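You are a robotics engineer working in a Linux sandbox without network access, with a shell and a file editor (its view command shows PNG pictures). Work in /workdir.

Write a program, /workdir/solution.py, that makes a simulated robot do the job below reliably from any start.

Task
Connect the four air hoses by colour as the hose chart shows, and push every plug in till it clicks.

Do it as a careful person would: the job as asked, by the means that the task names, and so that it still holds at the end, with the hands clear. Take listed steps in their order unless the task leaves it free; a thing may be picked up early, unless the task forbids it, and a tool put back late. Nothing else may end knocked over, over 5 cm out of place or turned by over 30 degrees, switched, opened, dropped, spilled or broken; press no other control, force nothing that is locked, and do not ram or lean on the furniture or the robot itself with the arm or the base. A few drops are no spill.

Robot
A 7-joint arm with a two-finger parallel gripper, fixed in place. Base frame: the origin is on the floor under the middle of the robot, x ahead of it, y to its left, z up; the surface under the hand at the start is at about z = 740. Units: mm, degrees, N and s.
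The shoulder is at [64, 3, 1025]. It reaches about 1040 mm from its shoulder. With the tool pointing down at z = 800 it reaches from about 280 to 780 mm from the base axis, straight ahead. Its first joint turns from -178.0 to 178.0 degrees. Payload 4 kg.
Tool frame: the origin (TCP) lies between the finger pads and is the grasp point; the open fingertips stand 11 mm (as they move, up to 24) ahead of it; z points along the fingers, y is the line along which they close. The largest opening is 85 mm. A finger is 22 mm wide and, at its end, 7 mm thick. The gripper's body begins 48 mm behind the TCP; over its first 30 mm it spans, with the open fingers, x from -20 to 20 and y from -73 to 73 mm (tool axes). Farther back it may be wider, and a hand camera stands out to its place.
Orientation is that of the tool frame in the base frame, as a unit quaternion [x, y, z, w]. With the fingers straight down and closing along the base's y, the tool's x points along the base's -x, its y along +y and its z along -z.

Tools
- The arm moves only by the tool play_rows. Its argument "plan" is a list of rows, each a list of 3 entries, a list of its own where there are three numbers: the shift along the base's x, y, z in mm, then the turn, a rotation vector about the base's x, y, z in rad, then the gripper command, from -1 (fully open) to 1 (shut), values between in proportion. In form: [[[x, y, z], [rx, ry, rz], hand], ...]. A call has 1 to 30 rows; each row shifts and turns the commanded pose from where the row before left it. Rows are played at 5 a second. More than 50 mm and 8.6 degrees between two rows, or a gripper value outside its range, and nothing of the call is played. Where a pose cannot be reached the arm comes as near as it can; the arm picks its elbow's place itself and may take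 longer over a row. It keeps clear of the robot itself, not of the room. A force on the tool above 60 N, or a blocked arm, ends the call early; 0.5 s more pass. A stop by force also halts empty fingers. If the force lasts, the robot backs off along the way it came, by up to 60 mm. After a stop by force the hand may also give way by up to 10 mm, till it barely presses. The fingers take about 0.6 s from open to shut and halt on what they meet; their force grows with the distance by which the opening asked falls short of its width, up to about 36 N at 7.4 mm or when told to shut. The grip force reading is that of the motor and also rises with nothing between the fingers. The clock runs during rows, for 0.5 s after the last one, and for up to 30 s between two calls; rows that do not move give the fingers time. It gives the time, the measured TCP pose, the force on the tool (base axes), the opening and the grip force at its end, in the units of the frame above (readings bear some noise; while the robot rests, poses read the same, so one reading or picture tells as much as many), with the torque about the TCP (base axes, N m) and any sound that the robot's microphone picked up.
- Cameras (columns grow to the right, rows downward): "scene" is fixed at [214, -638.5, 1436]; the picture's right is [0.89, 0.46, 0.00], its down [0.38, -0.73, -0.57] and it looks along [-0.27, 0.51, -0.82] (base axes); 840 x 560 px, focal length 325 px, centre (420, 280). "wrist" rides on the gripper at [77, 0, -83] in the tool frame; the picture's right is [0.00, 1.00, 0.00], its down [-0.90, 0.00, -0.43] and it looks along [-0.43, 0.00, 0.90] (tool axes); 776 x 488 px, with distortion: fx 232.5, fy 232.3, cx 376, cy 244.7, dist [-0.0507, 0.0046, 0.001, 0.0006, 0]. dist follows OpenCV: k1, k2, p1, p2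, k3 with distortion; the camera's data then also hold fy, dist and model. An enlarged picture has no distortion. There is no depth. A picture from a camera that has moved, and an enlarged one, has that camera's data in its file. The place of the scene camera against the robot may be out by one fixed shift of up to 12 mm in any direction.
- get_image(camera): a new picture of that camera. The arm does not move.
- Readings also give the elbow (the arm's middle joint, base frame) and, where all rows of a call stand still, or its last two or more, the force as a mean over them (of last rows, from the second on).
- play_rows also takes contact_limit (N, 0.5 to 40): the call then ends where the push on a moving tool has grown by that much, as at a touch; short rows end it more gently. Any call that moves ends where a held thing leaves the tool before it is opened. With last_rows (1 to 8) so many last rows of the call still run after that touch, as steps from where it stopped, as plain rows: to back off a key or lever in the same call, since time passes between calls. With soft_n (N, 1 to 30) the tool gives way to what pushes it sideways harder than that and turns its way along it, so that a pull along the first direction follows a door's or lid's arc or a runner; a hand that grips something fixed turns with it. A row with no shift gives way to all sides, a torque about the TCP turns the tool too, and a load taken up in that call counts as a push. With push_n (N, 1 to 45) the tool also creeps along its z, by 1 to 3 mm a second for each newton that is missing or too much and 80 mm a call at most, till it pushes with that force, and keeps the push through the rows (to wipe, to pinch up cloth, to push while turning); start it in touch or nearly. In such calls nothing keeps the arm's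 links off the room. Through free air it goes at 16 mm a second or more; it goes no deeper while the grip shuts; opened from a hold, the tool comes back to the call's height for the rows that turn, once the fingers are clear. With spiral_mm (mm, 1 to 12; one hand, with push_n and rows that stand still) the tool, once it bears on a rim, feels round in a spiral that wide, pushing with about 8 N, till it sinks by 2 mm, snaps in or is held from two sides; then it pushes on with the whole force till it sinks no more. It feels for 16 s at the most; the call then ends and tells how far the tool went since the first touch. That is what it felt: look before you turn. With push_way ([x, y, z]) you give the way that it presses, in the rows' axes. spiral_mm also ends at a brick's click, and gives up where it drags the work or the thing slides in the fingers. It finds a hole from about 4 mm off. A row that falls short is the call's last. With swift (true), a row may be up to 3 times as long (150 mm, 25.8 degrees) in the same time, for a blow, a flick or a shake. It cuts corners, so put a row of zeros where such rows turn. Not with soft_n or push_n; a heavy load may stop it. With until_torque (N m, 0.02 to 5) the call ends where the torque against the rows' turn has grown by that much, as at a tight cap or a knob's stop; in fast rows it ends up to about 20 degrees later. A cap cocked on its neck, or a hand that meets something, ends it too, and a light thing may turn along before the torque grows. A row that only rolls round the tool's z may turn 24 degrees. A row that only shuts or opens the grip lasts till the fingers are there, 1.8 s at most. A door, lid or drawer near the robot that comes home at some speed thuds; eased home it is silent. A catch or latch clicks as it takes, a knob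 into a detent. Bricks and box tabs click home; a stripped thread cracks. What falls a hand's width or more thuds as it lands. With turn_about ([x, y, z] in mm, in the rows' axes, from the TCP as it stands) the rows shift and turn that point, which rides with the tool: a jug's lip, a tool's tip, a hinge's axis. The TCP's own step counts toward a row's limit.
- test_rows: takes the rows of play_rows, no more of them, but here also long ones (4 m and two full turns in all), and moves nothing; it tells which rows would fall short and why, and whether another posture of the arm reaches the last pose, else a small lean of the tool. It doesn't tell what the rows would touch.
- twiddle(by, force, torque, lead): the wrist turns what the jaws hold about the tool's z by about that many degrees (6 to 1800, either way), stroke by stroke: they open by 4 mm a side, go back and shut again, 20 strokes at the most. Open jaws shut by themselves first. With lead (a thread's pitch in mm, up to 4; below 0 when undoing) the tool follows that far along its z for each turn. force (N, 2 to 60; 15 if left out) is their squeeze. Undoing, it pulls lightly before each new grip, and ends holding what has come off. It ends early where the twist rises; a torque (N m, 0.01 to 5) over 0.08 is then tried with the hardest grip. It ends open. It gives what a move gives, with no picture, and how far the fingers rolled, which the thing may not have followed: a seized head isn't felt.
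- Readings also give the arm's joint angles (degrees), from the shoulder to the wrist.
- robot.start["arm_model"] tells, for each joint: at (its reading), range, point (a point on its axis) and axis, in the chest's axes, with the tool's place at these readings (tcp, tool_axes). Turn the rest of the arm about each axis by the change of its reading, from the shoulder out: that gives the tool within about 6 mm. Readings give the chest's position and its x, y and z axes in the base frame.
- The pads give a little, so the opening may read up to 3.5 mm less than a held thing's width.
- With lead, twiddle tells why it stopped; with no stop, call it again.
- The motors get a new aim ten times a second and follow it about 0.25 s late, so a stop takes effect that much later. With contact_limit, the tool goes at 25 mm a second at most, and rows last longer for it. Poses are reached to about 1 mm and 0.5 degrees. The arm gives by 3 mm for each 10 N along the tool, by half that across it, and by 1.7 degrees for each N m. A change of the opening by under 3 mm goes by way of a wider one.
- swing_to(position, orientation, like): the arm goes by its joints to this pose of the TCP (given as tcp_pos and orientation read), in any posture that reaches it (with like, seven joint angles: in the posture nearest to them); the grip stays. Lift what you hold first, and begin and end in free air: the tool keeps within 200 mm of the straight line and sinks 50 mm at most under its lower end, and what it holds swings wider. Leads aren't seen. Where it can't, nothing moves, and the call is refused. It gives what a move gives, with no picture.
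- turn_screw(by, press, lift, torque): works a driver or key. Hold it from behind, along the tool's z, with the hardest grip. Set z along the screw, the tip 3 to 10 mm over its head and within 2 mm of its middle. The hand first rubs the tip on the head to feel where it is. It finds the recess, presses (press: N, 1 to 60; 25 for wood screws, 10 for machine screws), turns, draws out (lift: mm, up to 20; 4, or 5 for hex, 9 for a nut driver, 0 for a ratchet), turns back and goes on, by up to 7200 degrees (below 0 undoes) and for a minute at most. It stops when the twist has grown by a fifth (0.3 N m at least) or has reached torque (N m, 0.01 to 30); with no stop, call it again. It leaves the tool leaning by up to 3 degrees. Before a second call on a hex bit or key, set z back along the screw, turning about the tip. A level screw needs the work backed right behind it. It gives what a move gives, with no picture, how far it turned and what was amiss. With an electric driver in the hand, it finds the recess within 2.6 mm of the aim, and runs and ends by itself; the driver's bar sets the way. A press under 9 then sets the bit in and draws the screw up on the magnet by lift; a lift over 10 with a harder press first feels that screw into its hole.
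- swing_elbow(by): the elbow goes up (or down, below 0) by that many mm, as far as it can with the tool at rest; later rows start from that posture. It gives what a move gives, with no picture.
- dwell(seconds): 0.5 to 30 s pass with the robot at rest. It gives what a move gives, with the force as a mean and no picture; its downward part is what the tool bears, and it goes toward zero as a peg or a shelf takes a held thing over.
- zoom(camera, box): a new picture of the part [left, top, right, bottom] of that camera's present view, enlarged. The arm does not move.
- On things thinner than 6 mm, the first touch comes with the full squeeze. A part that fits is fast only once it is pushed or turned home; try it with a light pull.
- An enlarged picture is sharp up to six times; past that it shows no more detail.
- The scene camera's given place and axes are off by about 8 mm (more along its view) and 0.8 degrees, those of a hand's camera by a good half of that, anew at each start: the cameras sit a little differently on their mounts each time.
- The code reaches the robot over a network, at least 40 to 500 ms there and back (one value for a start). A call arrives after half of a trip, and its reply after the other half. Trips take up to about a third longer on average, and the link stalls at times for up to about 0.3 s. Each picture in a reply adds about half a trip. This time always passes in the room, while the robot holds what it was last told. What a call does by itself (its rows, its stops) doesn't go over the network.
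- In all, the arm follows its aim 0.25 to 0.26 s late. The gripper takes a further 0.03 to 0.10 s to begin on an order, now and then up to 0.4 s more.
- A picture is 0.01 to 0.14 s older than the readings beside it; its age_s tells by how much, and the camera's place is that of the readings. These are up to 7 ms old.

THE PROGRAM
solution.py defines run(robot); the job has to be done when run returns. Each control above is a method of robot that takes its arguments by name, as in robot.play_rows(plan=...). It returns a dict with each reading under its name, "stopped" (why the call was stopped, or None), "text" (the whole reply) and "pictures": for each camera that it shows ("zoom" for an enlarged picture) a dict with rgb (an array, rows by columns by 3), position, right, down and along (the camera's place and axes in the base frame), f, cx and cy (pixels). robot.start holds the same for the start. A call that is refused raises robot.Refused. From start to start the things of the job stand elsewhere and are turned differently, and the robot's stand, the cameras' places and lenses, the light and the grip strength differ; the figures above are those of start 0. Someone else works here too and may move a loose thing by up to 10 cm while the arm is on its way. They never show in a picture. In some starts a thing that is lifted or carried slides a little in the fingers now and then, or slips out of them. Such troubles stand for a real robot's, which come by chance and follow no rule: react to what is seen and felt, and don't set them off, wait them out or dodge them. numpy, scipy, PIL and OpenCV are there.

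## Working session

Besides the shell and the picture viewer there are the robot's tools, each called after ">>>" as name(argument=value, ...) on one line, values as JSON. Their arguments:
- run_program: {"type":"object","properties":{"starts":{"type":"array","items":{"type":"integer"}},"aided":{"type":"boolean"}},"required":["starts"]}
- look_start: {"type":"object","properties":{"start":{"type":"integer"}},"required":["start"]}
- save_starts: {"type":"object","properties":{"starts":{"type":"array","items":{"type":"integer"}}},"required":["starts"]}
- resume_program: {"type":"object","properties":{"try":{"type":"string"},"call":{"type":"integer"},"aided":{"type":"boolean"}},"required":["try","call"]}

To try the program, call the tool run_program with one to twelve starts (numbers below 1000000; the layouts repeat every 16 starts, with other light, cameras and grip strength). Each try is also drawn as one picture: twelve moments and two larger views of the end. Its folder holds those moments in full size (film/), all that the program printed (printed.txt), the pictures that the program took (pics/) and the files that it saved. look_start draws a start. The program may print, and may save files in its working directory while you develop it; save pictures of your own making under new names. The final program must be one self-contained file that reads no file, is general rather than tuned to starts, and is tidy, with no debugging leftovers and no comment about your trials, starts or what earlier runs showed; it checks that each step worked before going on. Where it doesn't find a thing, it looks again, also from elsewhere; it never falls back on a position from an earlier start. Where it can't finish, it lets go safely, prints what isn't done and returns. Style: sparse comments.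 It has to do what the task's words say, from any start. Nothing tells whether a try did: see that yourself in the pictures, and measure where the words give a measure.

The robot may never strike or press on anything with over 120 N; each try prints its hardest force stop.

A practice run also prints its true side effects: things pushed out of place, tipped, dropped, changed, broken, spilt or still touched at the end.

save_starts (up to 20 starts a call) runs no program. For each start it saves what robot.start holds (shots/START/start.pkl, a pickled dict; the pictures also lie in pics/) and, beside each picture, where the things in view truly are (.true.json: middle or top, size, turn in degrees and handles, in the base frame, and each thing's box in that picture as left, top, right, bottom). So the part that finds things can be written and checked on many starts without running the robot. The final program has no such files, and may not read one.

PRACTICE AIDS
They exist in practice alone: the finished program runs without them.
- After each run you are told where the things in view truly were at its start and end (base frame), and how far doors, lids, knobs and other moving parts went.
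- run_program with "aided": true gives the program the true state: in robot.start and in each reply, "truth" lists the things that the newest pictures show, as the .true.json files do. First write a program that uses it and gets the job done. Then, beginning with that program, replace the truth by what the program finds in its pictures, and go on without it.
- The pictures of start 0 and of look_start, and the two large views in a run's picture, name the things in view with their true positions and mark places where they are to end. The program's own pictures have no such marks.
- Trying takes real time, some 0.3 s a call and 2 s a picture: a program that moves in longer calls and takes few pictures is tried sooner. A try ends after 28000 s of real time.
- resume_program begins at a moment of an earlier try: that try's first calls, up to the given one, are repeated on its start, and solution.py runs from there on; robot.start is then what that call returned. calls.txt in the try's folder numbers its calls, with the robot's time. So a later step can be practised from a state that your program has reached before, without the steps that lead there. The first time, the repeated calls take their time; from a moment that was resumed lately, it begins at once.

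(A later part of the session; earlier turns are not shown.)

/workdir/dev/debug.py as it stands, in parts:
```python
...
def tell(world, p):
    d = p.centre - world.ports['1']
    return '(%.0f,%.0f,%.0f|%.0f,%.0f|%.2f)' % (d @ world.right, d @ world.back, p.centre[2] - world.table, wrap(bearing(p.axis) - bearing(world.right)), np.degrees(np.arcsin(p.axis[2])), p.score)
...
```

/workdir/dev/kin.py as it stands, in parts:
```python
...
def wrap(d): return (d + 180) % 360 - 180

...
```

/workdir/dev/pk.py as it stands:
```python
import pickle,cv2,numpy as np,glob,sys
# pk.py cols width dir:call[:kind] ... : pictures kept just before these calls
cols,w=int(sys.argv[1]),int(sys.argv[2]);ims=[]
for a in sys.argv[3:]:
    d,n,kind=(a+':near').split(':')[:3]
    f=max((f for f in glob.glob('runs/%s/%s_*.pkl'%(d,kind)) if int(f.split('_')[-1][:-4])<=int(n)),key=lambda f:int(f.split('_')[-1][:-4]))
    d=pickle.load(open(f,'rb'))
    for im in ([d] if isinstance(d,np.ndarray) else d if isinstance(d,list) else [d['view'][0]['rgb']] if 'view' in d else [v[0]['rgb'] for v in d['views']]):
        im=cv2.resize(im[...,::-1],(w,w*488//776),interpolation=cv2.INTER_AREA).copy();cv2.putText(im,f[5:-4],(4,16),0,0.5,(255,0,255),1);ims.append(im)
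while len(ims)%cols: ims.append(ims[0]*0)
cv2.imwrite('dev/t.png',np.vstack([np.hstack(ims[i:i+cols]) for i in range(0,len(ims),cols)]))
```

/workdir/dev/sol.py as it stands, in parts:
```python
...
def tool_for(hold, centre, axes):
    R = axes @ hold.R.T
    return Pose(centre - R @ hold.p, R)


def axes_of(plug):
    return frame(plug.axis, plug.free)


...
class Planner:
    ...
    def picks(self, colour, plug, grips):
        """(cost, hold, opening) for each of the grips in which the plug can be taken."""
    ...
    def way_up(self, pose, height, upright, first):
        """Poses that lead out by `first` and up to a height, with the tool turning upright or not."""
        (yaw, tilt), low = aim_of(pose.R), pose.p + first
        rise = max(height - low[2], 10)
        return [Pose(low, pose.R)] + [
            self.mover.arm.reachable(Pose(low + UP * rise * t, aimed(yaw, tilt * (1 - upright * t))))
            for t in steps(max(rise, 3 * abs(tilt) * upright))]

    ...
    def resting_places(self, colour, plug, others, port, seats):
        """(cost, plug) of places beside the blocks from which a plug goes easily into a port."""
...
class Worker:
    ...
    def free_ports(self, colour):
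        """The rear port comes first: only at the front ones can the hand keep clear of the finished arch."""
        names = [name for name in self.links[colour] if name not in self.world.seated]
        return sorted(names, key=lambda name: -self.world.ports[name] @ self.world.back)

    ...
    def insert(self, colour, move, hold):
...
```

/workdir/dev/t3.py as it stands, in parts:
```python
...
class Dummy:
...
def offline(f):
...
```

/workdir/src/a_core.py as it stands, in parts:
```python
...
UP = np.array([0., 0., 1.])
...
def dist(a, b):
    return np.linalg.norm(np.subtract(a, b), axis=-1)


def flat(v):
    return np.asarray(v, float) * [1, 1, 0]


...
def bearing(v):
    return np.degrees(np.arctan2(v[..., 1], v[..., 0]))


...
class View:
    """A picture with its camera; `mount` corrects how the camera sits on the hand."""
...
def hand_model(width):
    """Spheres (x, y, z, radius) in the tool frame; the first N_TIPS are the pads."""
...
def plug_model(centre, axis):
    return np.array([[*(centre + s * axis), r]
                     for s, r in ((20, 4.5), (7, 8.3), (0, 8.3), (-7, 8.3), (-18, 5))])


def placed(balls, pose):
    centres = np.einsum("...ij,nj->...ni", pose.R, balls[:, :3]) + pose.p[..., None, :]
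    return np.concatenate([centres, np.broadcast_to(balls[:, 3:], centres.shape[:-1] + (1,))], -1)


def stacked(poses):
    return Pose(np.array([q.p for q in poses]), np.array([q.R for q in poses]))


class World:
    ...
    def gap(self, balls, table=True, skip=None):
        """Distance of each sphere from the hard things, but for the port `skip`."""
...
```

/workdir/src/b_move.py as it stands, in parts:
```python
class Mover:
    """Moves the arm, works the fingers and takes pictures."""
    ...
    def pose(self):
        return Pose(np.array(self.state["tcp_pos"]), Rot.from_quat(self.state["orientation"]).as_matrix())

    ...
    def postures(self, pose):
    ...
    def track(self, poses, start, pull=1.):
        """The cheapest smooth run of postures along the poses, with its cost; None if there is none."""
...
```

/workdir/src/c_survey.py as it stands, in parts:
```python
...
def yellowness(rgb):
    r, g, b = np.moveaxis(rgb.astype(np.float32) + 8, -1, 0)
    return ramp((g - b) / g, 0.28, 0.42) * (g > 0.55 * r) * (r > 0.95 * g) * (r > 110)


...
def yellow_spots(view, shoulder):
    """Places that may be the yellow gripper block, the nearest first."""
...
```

```bash
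cd /workdir && ls runs/022_start12 | grep -E 'inspect|more|near|hook' | sort -t_ -k2 -n | tr '\n' ' '; sed -n '627,652p' runs/022_start12/trace.txt | cut -c1-150; python3 - <<'E'
import pickle,glob,numpy as np
w=pickle.load(open(glob.glob('/workdir/runs/022_start12/world_*.pkl')[0],'rb'));b=w['back'];r=np.cross(b,[0,0,1]);o=w['ports']['1']
for n in range(620,675):
    try: t=pickle.load(open('/workdir/runs/022_start12/truth%03d.pkl'%n,'rb'))
    except: continue
    print(n,[(x['name'][6:],[int(v) for v in ((x['centre']-o)@r,(x['centre']-o)@b,x['centre'][2])],x.get('top_z')) for x in t if 'black' in x['name']])
E
cat dev/t10.py dev/t5.py
```

```text
inspect_112.pkl inspect_126.pkl inspect_139.pkl near_144.pkl inspect_159.pkl near_164.pkl inspect_194.pkl near_198.pkl inspect_230.pkl near_234.pkl inspect_254.pkl near_259.pkl inspect_288.pkl near_293.pkl inspect_318.pkl near_325.pkl inspect_355.pkl near_360.pkl inspect_384.pkl near_389.pkl inspect_412.pkl near_416.pkl inspect_465.pkl near_470.pkl inspect_499.pkl inspect_508.pkl near_514.pkl inspect_567.pkl inspect_579.pkl near_585.pkl near_631.pkl near_677.pkl near_709.pkl near_733.pkl near_768.pkl inspect_801.pkl near_806.pkl more_865.pkl more_889.pkl more_913.pkl more_939.pkl more_963.pkl more_986.pkl more_1012.pkl more_1036.pkl more_1092.pkl 627 1530 zoom {'camera': 'wrist', 'box': [376, 169, 496, 245]} None None None None [] {'6.28 times; it has a': ''}
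628 1548 play_rows {'plan': 2} 1625.0 [469.8, -510.0, 1010.5] [-1.5, -0.1, 0.7] 28.1 [-31  41  28  60  -5  68  14] {'mean force': '[-0.03, -0.19, 0.05
629 1549 swing_to {} 1628.0 [202.5, -673.6, 916.1] [0.4, 0.1, -0.5] 28.1 [-78  63   1  26  -1  92 -15] {}
630 1552 play_rows {'plan': 6, 'contact_limit': 4} 1635.7 [220.8, -756.0, 798.4] [1.1, -0.1, 0.4] 28.1 [-72  61   7  57   4  38 -22] {}
631 1553 zoom {'camera': 'wrist', 'box': [276, 226, 464, 344]} None None None None [] {'4.06 times; it has a': ''}
632 1554 play_rows {'plan': 1, 'contact_limit': 4} 1637.6 [219.8, -754.0, 780.7] [-0.2, -0.2, 0.2] 28.1 [-72  63   7  58   4  36 -22] {}
633 1554 play_rows {'plan': 1, 'contact_limit': 4} 1638.5 [221.1, -755.4, 780.6] [-0.1, -0.1, -0.5] 28.1 [-72  63   7  57   4  37 -22] {}
634 1555 play_rows {'plan': 5, 'contact_limit': 3} 1640.3 [220.2, -755.7, 766.9] [0.1, -0.5, -1.0] 28.1 [-72  64   7  57   3  36 -22] {}
635 1557 play_rows {'plan': 2} 1642.6 [220.8, -755.4, 767.5] [-1.1, -0.3, 1.1] 2.2 [-72  64   7  58   3  35 -22] {'mean force': '[-0.26, -0.02, 0.42]'
636 1561 play_rows {'plan': 4, 'contact_limit': 4} 1647.9 [142.6, -831.6, 785.5] [0.4, 0.4, -0.7] 2.2 [-82  73   4  31   2  51 -13] {}
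637 1570 play_rows {'plan': 7, 'contact_limit': 4} 1657.0 [127.1, -688.1, 915.7] [-0.5, 0.5, -0.8] 2.2 [-84  63   1  24  -1  92  -8] {}
638 1572 play_rows {'plan': 8, 'contact_limit': 4} 1659.7 [167.3, -659.2, 916.7] [0.7, 0.1, 0.0] 2.2 [-89  46 -11  63   3  58  23] {}
639 1576 play_rows {'plan': 7, 'contact_limit': 4} 1663.2 [196.1, -640.2, 879.0] [0.4, -0.6, 0.4] 2.2 [-101   49  -26   73    0   46   56] {}
640 1578 swing_to {} 1665.6 [196.9, -643.0, 880.4] [-0.4, 0.4, -0.7] 2.2 [-88  46   0  73 -27  50  74] {}
641 1582 play_rows {'plan': 3, 'contact_limit': 4} 1670.5 [197.0, -644.1, 778.2] [-0.5, 0.4, 0.4] 2.2 [-90  55  -4  77 -30  38  80] {}
642 1584 play_rows {'plan': 6, 'contact_limit': 2.5} 1672.0 [196.0, -643.1, 775.4] [-0.1, 1.5, 1.7] 2.2 [-90  55  -4  77 -30  38  80] {'stopped in row
643 1586 play_rows {'plan': 2} 1673.5 [196.1, -642.9, 775.4] [0.2, 0.2, 0.2] 48.3 [-90  55  -4  77 -30  38  80] {'mean force': '[-0.15, 0.05, 0.23]'}
644 1591 play_rows {'plan': 4, 'contact_limit': 4} 1679.8 [196.7, -642.6, 912.3] [-0.4, -0.1, -0.9] 48.3 [-88  44  -1  71 -26  54  71] {}
645 1596 play_rows {'plan': 4, 'contact_limit': 4} 1686.1 [194.5, -642.4, 1049.3] [-0.5, 0.0, -0.6] 48.3 [-87  39   2  55 -23  73  62] {}
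646 1597 play_rows {'plan': 2} 1687.5 [194.5, -642.4, 1049.1] [-0.5, 0.6, -0.1] 27.6 [-87  39   1  55 -23  73  62] {'mean force': '[0.03, 0.06, -0.57]
647 1600 swing_to {} 1690.6 [254.5, -556.4, 1014.0] [0.3, 0.6, -0.4] 28.2 [-70  31  15  74 -26  67  29] {}
648 1602 get_image {'camera': 'wrist'} None None None None [] {}
649 1605 zoom {'camera': 'wrist', 'box': [354, 215, 473, 290]} None None None None [] {'6.43 times; it has a': ''}
650 1607 zoom {'camera': 'wrist', 'box': [382, 258, 501, 333]} None None None None [] {'6.35 times; it has a': ''}
651 1608 zoom {'camera': 'wrist', 'box': [391, 250, 511, 325]} None None None None [] {'6.31 times; it has a': ''}
652 1611 swing_to {} 1696.0 [264.7, -498.2, 1008.4] [-0.4, -0.1, -0.1] 28.2 [-52  18  26 100 -26  41  32] {}
621 [('air hose', [476, -28, 743], 747.0), ('hose plug', [357, -45, 747], None), ('hose plug', [359, -1, 747], None)]
622 [('air hose', [476, -28, 743], 747.0), ('hose plug', [357, -45, 747], None), ('hose plug', [359, -1, 747], None)]
623 [('air hose', [476, -28, 743], 747.0), ('hose plug', [357, -45, 747], None), ('hose plug', [359, -1, 747], None)]
625 [('air hose', [476, -28, 743], 747.0), ('hose plug', [357, -45, 747], None), ('hose plug', [359, -1, 747], None)]
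626 [('air hose', [476, -28, 743], 747.0), ('hose plug', [357, -45, 747], None), ('hose plug', [359, -1, 747], None)]
627 [('air hose', [476, -28, 743], 747.0), ('hose plug', [357, -45, 747], None), ('hose plug', [359, -1, 747], None)]
631 [('air hose', [476, -28, 743], 747.0), ('hose plug', [357, -45, 747], None), ('hose plug', [359, -1, 747], None)]
648 [('air hose', [404, -177, 946], 1029.0), ('hose plug', [395, -177, 830], None), ('hose plug', [416, -160, 831], None)]
649 [('air hose', [406, -176, 946], 1029.0), ('hose plug', [395, -186, 830], None), ('hose plug', [406, -160, 831], None)]
650 [('air hose', [407, -172, 946], 1029.0), ('hose plug', [397, -177, 830], None), ('hose plug', [406, -148, 831], None)]
651 [('air hose', [404, -174, 946], 1029.0), ('hose plug', [392, -182, 830], None), ('hose plug', [401, -155, 831], None)]
653 [('air hose', [356, -210, 944], 1027.0), ('hose plug', [345, -214, 827], None), ('hose plug', [360, -186, 829], None)]
654 [('air hose', [352, -212, 943], 1027.0), ('hose plug', [337, -217, 827], None), ('hose plug', [353, -193, 829], None)]
655 [('air hose', [355, -211, 943], 1027.0), ('hose plug', [344, -218, 827], None), ('hose plug', [358, -190, 829], None)]
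656 [('air hose', [353, -209, 943], 1027.0), ('hose plug', [341, -213, 827], None), ('hose plug', [355, -188, 829], None)]
658 [('air hose', [351, -150, 955], 1038.0), ('hose plug', [334, -157, 840], None), ('hose plug', [348, -131, 840], None)]
659 [('air hose', [357, -148, 955], 1038.0), ('hose plug', [350, -152, 839], None), ('hose plug', [363, -127, 840], None)]
660 [('air hose', [350, -149, 955], 1038.0), ('hose plug', [331, -155, 840], None), ('hose plug', [348, -129, 840], None)]
661 [('air hose', [355, -149, 955], 1038.0), ('hose plug', [347, -155, 839], None), ('hose plug', [361, -129, 840], None)]
663 [('air hose', [-35, -89, 815], 849.0), ('hose plug', [12, -108, 757], None), ('hose plug', [-129, -87, 751], None)]
664 [('air hose', [-35, -89, 815], 849.0), ('hose plug', [12, -108, 757], None), ('hose plug', [-129, -87, 751], None)]
665 [('air hose', [-35, -89, 815], 849.0), ('hose plug', [12, -108, 757], None), ('hose plug', [-129, -87, 751], None)]
667 [('air hose', [-35, -89, 815], 849.0), ('hose plug', [12, -108, 757], None), ('hose plug', [-129, -87, 751], None)]
668 [('air hose', [-35, -89, 815], 849.0), ('hose plug', [12, -108, 757], None), ('hose plug', [-129, -87, 751], None)]
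669 [('air hose', [-35, -89, 815], 849.0), ('hose plug', [12, -108, 757], None), ('hose plug', [-129, -87, 751], None)]
671 [('air hose', [-35, -89, 815], 849.0), ('hose plug', [12, -108, 757], None), ('hose plug', [-129, -87, 751], None)]
672 [('air hose', [-35, -89, 815], 849.0), ('hose plug', [12, -108, 757], None), ('hose plug', [-129, -87, 751], None)]
673 [('air hose', [-35, -89, 815], 849.0), ('hose plug', [12, -108, 757], None), ('hose plug', [-129, -87, 751], None)]
import sys; sys.path.insert(0,'/workdir/dev')
from t3 import *
for f in sys.argv[1:]:
    w,c,plugs=offline(f);t1=time.time()
    plugs=plugs[:len(w.free_ports(c))]
    print(f,c,[tell(w.world,p) for p in plugs],list(w.world.seated))
    w.last_seen[c]=plugs[0].centre if plugs else w.world.middle
    w.mover.picture=lambda:None;w.trace_more=lambda p:0
    seats=w.planner.seats(c,w.free_ports(c)[0]) if w.world.seated else {}
    move=w.clearing_move(c,plugs,seats,45 if not w.world.seated else 0)
    if move: note("PLAN", "cost", move.cost, "lean", round(np.degrees(np.arcsin(move.hold.R[2, 2]))), "lead", move.plug.lead, "from", tell(w.world, move.plug), "to", tell(w.world, Plug(move.end.p + move.end.R @ move.hold.p, (move.end.R @ move.hold.R)[:, 2])), "easy", round(move.easy), "top", round(max(q.p[2] for q in move.way.poses) - w.world.middle[2]),'%.1fs'%(time.time()-t1))
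import sys; sys.path.insert(0,'/workdir/dev')
from t3 import *
for f in sys.argv[1:]:
    t=time.time();w,c,plugs=offline(f);t1=time.time()
    print(f,c,[tell(w.world,p) for p in plugs],list(w.world.seated),'%.1fs'%(t1-t))
    plugs=plugs[:len(w.free_ports(c))]
    w.last_seen[c]=plugs[0].centre if plugs else w.world.middle
    w.find=lambda c:plugs;w.mover.picture=lambda:None;w.trace_more=lambda p:0
    def perform(colour,move):
        note("PLAN", colour, move.port, "cost", move.cost, "lean", round(np.degrees(np.arcsin(move.hold.R[2, 2]))), "flip", int(np.sign(move.hold.R[0, 2])), "lead", move.plug.lead, "from", tell(w.world, move.plug), "to", tell(w.world, Plug(move.end.p + move.end.R @ move.hold.p, (move.end.R @ move.hold.R)[:, 0 if move.port else 2])), "easy", round(move.easy), "top", round(max(q.p[2] for q in move.way.poses) - w.world.middle[2]))
    w.perform=perform;sol.snapshot=lambda w:0
    try: w.advance(c)
    except Trouble as e: print('T',e)
    print('   %.1fs'%(time.time()-t1))
```

```bash
cd /workdir && python3 dev/brief.py runs/024_start28:330-900 runs/024_start26 | cut -c1-210; for s in 26 28; do ls runs/024_start$s | grep -E 'inspect' | sort -t_ -k2 -n | sed 's/inspect_//;s/.pkl//' | tr '\n' ' '; echo; done; du -sh runs/024_start26 runs/024_start44 runs/024_start28
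```

```text
== runs/024_start28
[345] P black 4 6.99 10/-1 from (359,-47,7|176|0.72) to (180,-2,90|-35)
[367] pushed 14 [ 0.28 -1.85 1.83] [ 1. -1.3 0.3] [None] SANK 15.9
[368] pushed 20 [ 0.31 -2.05 2.63] [-6.5 5.7 21.2] [None] - 15.9
[375] pushed 14 [ 0.77 -1.76 2.63] [1.1 0. 1.1] [None] SANK 15.9
[376] pushed 20 [ 0.72 -2.08 3.73] [-5.5 6.7 19.3] [None] - 15.9
[377] REGRIP OK
[400] P blue - 2.45 50/1 from (-190,93,7|149|0.77) to (-222,-21,17|165)
[428] P blue C 9.72 45/-1 from (-223,-11,7|176|0.72) to (148,-162,91|-125) OK
[585] P black - 5.63 -25/-1 lead 47.0 from (265,34,7|-31) to (366,-92,17|-15)
[628] CHECK 2:-0.53/3 A:0.33/3 3:-0.25/3 D:-0.03/3 1:-0.17/3 4:-0.39/2 C:0.13/3
[638] P black - 4.59 -25/1 from (410,-103,7|-12|0.72) to (438,-141,17|-15)
[663] P black B 2.59 55/1 from (438,-142,7|-18|0.73) to (23,-160,91|-85) OK
[721] CHECK 2:-0.53/3 A:0.1/3 3:-0.33/3 D:0.1/3 1:-0.15/3 4:-0.2/2 C:0.06/3 B:0.38/3
== runs/024_start26
[48] P blue - 1.86 -25/-1 from (-124,14,7|-20|0.80) to (-182,-60,17|-15)
[76] P black - 1.75 -25/1 from (279,-16,7|-166|0.75) to (358,20,17|-165)
[104] P red - 1.71 30/1 from (-157,-182,7|8|0.77) to (-262,-220,17|45)
[134] P red 2 2.7 22/-1 from (-164,-138,7|4|0.79) to (60,-0,91|-55) OK
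[168] P red - 1.47 0/1 from (-149,-145,7|-122|0.77) to (-142,-100,17|-165)
[199] P red A 8.78 10/-1 from (-143,-100,7|-122|0.82) to (-36,-160,90|-135) OK
[234] P green - 5.96 30/1 from (229,-217,7|175|0.74) to (358,-220,17|135)
[264] P green 3 4.87 55/1 from (356,-216,7|122|0.75) to (120,-1,90|-85) OK
[302] P green D 4.71 10/-1 from (226,-229,7|-92|0.70) to (209,-161,91|-45) ~2 ~5 ! green end was held up on its way
[333] P green - 2.42 0/1 from (232,-230,7|-103|0.65) to (318,-180,17|-45)
[362] P green D 7.9 10/-1 from (329,-174,7|-59|0.70) to (209,-161,91|-15) OK
[398] P blue - 1.52 -25/-1 from (-139,-30,7|-18|0.79) to (-182,-140,17|15) ~3 ~2 ~0 ~1 ~1 ~0 ! blue end was held up on its way
[434] P blue - 1.66 0/1 from (-151,-106,7|-35|0.74) to (-182,-220,17|-15)
[468] P blue 1 7.33 22/-1 from (-177,-219,7|-54|0.80) to (0,0,90|-155) OK
[508] P black 4 5.73 10/-1 from (290,-59,7|-172|0.74) to (180,-1,90|-25) OK
[546] P blue - 6.03 -25/1 from (-94,-30,10|-128,-12|0.76) to (-182,-220,17|-135)
[575] P blue C 9.53 35/1 from (-174,-210,7|-120|0.78) to (149,-160,90|-135) OK
[625] P black - 14.95 0/1 lead 212.0 from (129,35,95|-50,-24) to (255,-58,17|15) ~3 ~3 ~5 ! black end was held up on its way
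[690] P black - 14.94 25/1 lead 242.0 from (159,19,110|129,-15) to (275,-64,17|15) ~2 ~3 ! black end was held up on its way
[745] P black - 21.62 -25/-1 lead 212.0 from (135,56,69|-24,-19) to (215,-62,17|-15) ! fingers did not close on the black end alone
[765] I black (275,59,7|2|0.67)  ! black plug cannot be reached
[790] CHECK 2:-0.11/3 A:0.57/3 3:0.25/3 D:0.58/2 1:-0.21/3 4:1.18/3 C:0.61/3
[804] P press 4 0.08 aim [20. 35.] dz 3.8
[839] CHECK 2:-0.21/3 A:0.42/3 3:0.35/3 D:0.62/2 1:-0.14/3 4:-0.1/3 C:0.4/3
[853] P press 3 6.06 aim [120. -55.] dz 1.2
[890] CHECK 2:-0.32/3 A:0.56/3 3:-0.02/3 D:0.47/2 1:-0.12/3 4:0.01/3 C:0.44/3
[910] P black - 18.49 -25/-1 lead 212.0 from (117,62,56|-33,3) to (254,-75,17|-45) ~3 ~3 ! black end was held up on its way
[947] P black - 11.25 25/-1 lead 242.0 from (156,16,113|135,-10) to (275,-64,17|15) ~2 ~3 ~5 ! black end was held up on its way
[977] P black - 8.02 25/1 lead 242.0 from (167,17,124|135,-2) to (275,-64,17|15) ~4 ~5 ! black end was held up on its way
[1001] P black - 7.48 0/1 lead 242.0 from (172,13,124|125,15) to (275,-64,17|15) ~2 ~2 ~4 ~5 ! black end was held up on its way
[1027] P black - 9.96 25/-1 lead 242.0 from (174,15,127|135,-11) to (275,-64,17|15) ~2
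[1038] HEARD pop ~1 ~3 ! black end was held up on its way
[1080] CHECK 2:-0.15/3 A:0.67/3 3:-0.55/3 D:0.3/2 1:-0.24/3 4:None/2 C:0.43/3
[1112] P black - 1.75 50/1 from (267,65,10|28,-18|0.71) to (358,60,17|45)
[1158] P black 4 6.58 55/1 from (361,53,7|27|0.75) to (180,-1,90|-45)
[1178] stopped - [-0.2 0.1 0.5] 16.0
[1179] stopped - [ 0.6 -0.2 -0.2] 16.0
[1180] stopped - [ 0. 0.8 -0.4] 16.0
[1181] stopped - [-0.1 -0.4 -0.1] 16.0
[1182] stopped - [-0.2 -0.6 0. ] 16.0
[1183] stopped - [ 0.6 0.2 -0.6] 16.0 ! black end was held up on its way
[1213] P black - 3.0 25/1 lead 38.0 from (250,-18,12|2) to (373,-27,17|15)
[1246] P black 4 6.0 55/-1 from (423,62,11|87,-19|0.65) to (180,-1,90|-175) OK
[1279] P black - 6.19 0/1 from (292,-41,7|85|0.54) to (398,-140,17|-15)
[1323] CHECK 2:-0.23/3 A:0.51/3 3:0.24/3 D:0.43/2 1:-0.22/3 C:0.57/2 4:0.15/2
[1333] P black - 1.56 0/1 from (335,-110,7|46|0.60) to (398,-100,17|15)
[1359] P black - 2.29 25/1 lead 38.0 from (340,-119,7|53) to (413,-27,17|15)
[1376] HEARD thud
[1387] P black B 12.16 55/1 from (417,-51,9|71,-1|0.61) to (24,-160,91|-65) OK
[1445] CHECK 2:-0.15/3 A:0.3/3 3:0.43/3 D:0.4/2 1:-0.17/3 C:0.55/3 4:-0.07/2 B:0.15/3
[1458] P press 3 8.32 aim [130. -35.] dz 0.7
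[1498] CHECK 2:-0.24/3 A:0.46/3 3:0.06/3 D:0.63/2 1:-0.13/3 C:0.51/3 4:0.1/2 B:0.13/3
048 076 104 134 168 199 234 264 302 333 362 575 607 616 625 654 663 672 681 690 719 736 745 765 901 910 938 947 977 1001 1027 1091 1137 1279 1333 
050 062 096 133 169 209 236 463 472 488 506 515 524 533 549 558 567 576 585 638 663 
323M	runs/024_start26
328M	runs/024_start44
194M	runs/024_start28
```

```bash
cd /workdir && grep -E '^\[(463|472|488|607|616|625)\]' runs/024_start2[68]/log.txt | cut -c1-200; python3 dev/pk.py 3 520 024_start28:463:inspect 024_start26:607:inspect 024_start26:745:inspect
```

```text
runs/024_start26/log.txt:[472] near [-0.   -0.58  1.53] 0.08 0.75
runs/024_start26/log.txt:[488] pushed 20 [1.9 1.3 4.3] [-6.6  5.2 20.1] [None] None 15.9
runs/024_start26/log.txt:[607] inspect black (276,59,11|2,-14|0.65) {'red': (441, 854), 'green': (262, 840), 'blue': (614, 856), 'black': (446, 872)}
runs/024_start26/log.txt:[607] shift None drag None
runs/024_start26/log.txt:[607] direct None least 0.83 shift None
runs/024_start26/log.txt:[607] TROUBLE the black plug cannot be reached
runs/024_start26/log.txt:[616] inspect black (276,59,10|2,-14|0.71) {'red': (593, 856), 'green': (211, 844), 'blue': (644, 854), 'black': (559, 876)}
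runs/024_start26/log.txt:[616] shift None drag None
runs/024_start26/log.txt:[616] direct None least 0.83 shift None
runs/024_start26/log.txt:[616] TROUBLE the black plug cannot be reached
runs/024_start26/log.txt:[625] inspect black (276,59,10|2,-14|0.71) {'red': (594, 854), 'green': (184, 846), 'blue': (656, 854), 'black': (550, 878)}
runs/024_start26/log.txt:[625] shift None drag 14.95
runs/024_start26/log.txt:[625] direct None least 0.83 shift 14.95
runs/024_start26/log.txt:[625] PLAN black None cost 14.95 lean 0 flip 1 lead 212.0 from (129,35,95|-50,-24|0.00) to (255,-58,17|15,0|0.00) easy 65 top 120
runs/024_start28/log.txt:[463] inspect black (307,15,7|-22,-0|0.58) {'red': (467, 860), 'green': (288, 848), 'blue': (459, 882), 'black': (180, 758)}
runs/024_start28/log.txt:[463] shift None drag None
runs/024_start28/log.txt:[463] direct None least 0.66 shift None
runs/024_start28/log.txt:[463] TROUBLE the black plug cannot be reached
runs/024_start28/log.txt:[472] inspect black (307,15,7|-23,0|0.68) {'red': (535, 854), 'green': (316, 852), 'blue': (533, 878), 'black': (243, 754)}
runs/024_start28/log.txt:[488] inspect black (306,15,7|-23,0|0.66) {'red': (0, 0), 'green': (365, 850), 'blue': (0, 0), 'black': (306, 758)}
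```

View /workdir/dev/t.png

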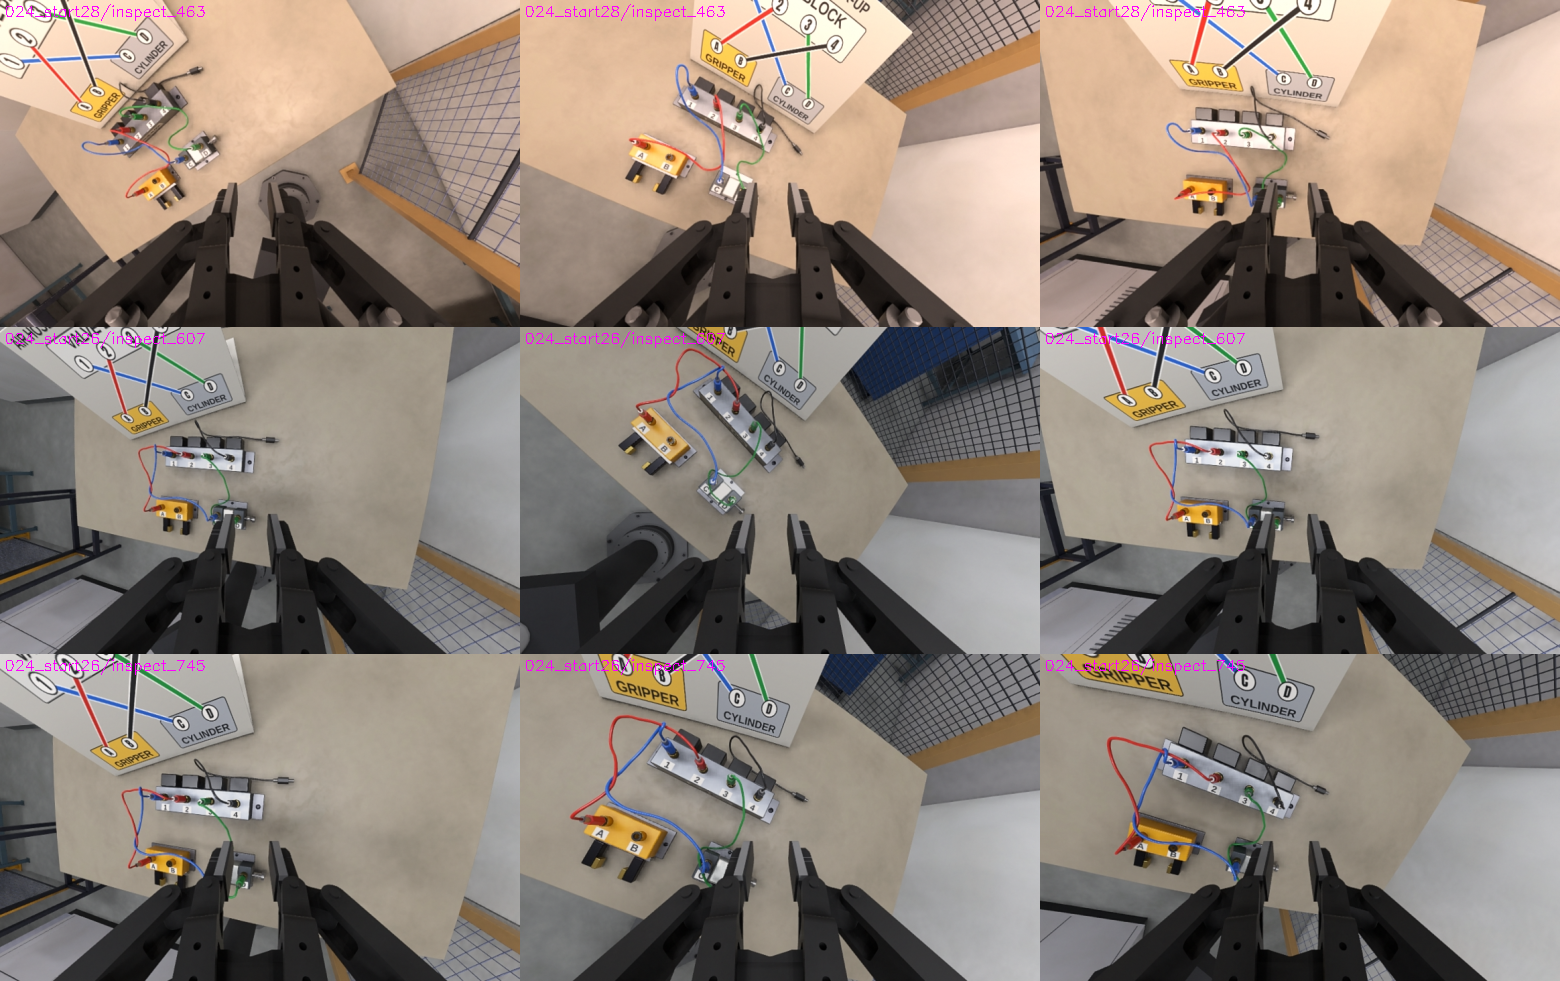

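```bash
cd /workdir && cat > dev/t14.py <<'E'
import sys; sys.path.insert(0,'/workdir/dev')
from t3 import *
import collections
for f in sys.argv[1:]:
    w,c,plugs=offline(f);W=w.world;P=w.planner;M=w.mover
    plugs=plugs[:len(w.free_ports(c))]
    ft=W.chart[0]-W.ports['1']
    print(f,c,[tell(W,p) for p in plugs],'chart',ft@W.right,ft@W.back,wrap(bearing(W.chart[1])-bearing(W.right)),'shoulder',(W.shoulder-W.ports['1'])@W.right,(W.shoulder-W.ports['1'])@W.back, M.arm.upper,M.arm.fore,M.arm.hand)
    for plug in plugs:
        pk=P.picks(c,plug,P.GRIPS+P.LOOSE_GRIPS)
        print(' picks',{g:round(float(v[0]),1) for g,v in pk.items()})
        seats=P.seats(c,w.free_ports(c)[0])
        places=P.resting_places(c,plug,[p for p in plugs if p is not plug],W.ports[w.free_ports(c)[-1]],seats)
        print(' places',[(round(float(a),1),tell(W,p)) for a,p in places])
        for g,(cost,hold,op) in list(pk.items())[:8]:
            start=tool_for(hold,plug.centre,axes_of(plug));model=np.vstack([hand_model(16),plug_model(hold.p,hold.R[:,2])])
            for upr in (0,1):
                up=P.way_up(start,W.middle[2]+30,upr,30*UP)
                print('   ',g,upr,W.gap(placed(model,stacked([start]+up))).min(1).round(),[len(M.postures(q)[0]) for q in [start]+up],[round(dist(flat(q.p),flat(start.p))) for q in up],bool(M.track([start]+up,M.joints,0.3)))
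E
python3 dev/t14.py runs/024_start28/inspect_463.pkl runs/024_start26/inspect_607.pkl
```

```text
runs/024_start28/inspect_463.pkl black ['(307,15,7|-22,-0|0.58)'] chart 126.22076554018518 95.05924875018503 -3.0 shoulder 127.5353597118829 -702.2617773478192 420.7922765450908 314.3880881967382 309.50059773771034
 picks {}
 places [(0.0, '(398,-21,7|15,0|0.00)'), (0.4, '(398,-141,7|-15,0|0.00)'), (0.7, '(398,-101,7|-15,0|0.00)'), (0.7, '(358,-221,7|-45,0|0.00)'), (0.8, '(358,-181,7|-45,0|0.00)'), (1.0, '(358,-101,7|-15,0|0.00)'), (1.0, '(358,-141,7|-15,0|0.00)'), (1.0, '(438,19,7|15,0|0.00)')]
runs/024_start26/inspect_607.pkl black ['(276,59,11|2,-14|0.65)'] chart -2.859341113624462 106.05458194999967 16.0 shoulder 74.84549827467184 -701.6970658354755 420.73210003516505 314.45331927012637 309.50008077543373
 picks {}
 places [(0.0, '(398,-20,7|15,0|0.00)'), (0.1, '(438,-20,7|15,0|0.00)'), (0.9, '(398,20,7|15,0|0.00)'), (1.2, '(358,-100,7|-15,0|0.00)'), (1.4, '(398,-100,7|-15,0|0.00)'), (1.4, '(438,20,7|15,0|0.00)'), (1.5, '(358,-180,7|-45,0|0.00)'), (1.6, '(358,20,7|15,0|0.00)')]
```

```bash
cd /workdir && cat > dev/t15.py <<'E'
import sys; sys.path.insert(0,'/workdir/dev')
from t3 import *
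ims=[]
for s in sys.argv[1:]:
    st=pickle.load(open('shots/%s/start.pkl'%s,'rb'));r=Dummy();r.start=st;m=Mover(r)
    v=View(st['pictures']['wrist'],placed(hand_model(m.width),m.pose))
    sp=yellow_spots(v,m.arm.shoulder);print(s,np.round(m.arm.shoulder),np.round(m.pose.p),[np.round(x[:2]) for x in sp])
    im=v.rgb.copy();y=yellowness(v.rgb)>0.5;im2=im.copy();im2[y]=(255,0,255)
    ims+=[cv2.resize(im,(388,244)),cv2.resize(im2,(388,244))]
while len(ims)%4: ims.append(ims[0]*0)
cv2.imwrite('dev/t.png',np.vstack([np.hstack(ims[i:i+4]) for i in range(0,len(ims),4)])[...,::-1])
E
python3 dev/t15.py 21 37 53 69 85 101; sed -n '1172,1180p' runs/024_start26/trace.txt | cut -c1-230
```

```text
21 [  60.    0. 1025.] [ 287. -359. 1024.] [array([382., -37.]), array([ 190., -832.])]
37 [  60.    0. 1025.] [ 521. -154. 1036.] [array([390., -30.]), array([ 705., -106.])]
53 [  60.   -0. 1025.] [ 235. -351. 1076.] [array([376., -43.])]
69 [  60.   -0. 1025.] [409. 201. 991.] [array([381.,  20.]), array([380., -40.])]
85 [  60.    0. 1025.] [ 450.   96. 1074.] [array([383., -35.]), array([732., -60.])]
101 [  60.    0. 1025.] [ 423.   93. 1071.] [array([712., -57.])]
1172 2954 swing_to {} None None None None [] {'refused': 'it found no way there; nothing moved'}
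1173 2957 play_rows {'plan': 8, 'contact_limit': 4} 2823.4 [419.1, -636.9, 897.7] [-0.6, 0.0, 0.1] 16.0 [-83  79 -84  24  50  87  71] {}
1174 2958 swing_to {} None None None None [] {'refused': 'it found no way there; nothing moved'}
1175 2962 play_rows {'plan': 8, 'contact_limit': 4} 2828.5 [396.4, -541.0, 896.1] [-0.6, -0.8, -0.6] 16.0 [-77  77 -82  24  55 106 106] {}
1176 2963 swing_to {} None None None None [] {'refused': 'it found no way there; nothing moved'}
1177 2966 play_rows {'plan': 8, 'contact_limit': 4} 2831.9 [396.8, -523.1, 895.2] [-0.6, -0.3, -0.2] 16.0 [-69  75 -79  24  66 111 145] {}
1178 2968 play_rows {'plan': 8, 'contact_limit': 4} 2834.5 [418.9, -540.5, 897.2] [-0.2, 0.1, 0.5] 16.0 [ -66   79 -101   26   94  113  175] {'out of reach, approa': 'row 7 (row 7: joint 7 at its end (1 is at the shoulder); short 
1179 2969 play_rows {'plan': 7, 'contact_limit': 4} 2835.7 [419.4, -541.5, 897.3] [0.6, -0.2, -0.2] 16.0 [ -66   78 -101   26   94  113  175] {'out of reach, approa': 'row 2 (row 2: joint 7 at its end (1 is at the shoulder); short
1180 2970 play_rows {'plan': 7, 'contact_limit': 4} 2836.8 [421.2, -540.5, 895.5] [0.0, 0.8, -0.4] 16.0 [ -65   79 -101   26   94  113  175] {'out of reach, approa': 'row 2 (row 2: joint 7 at its end (1 is at the shoulder); short 
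```

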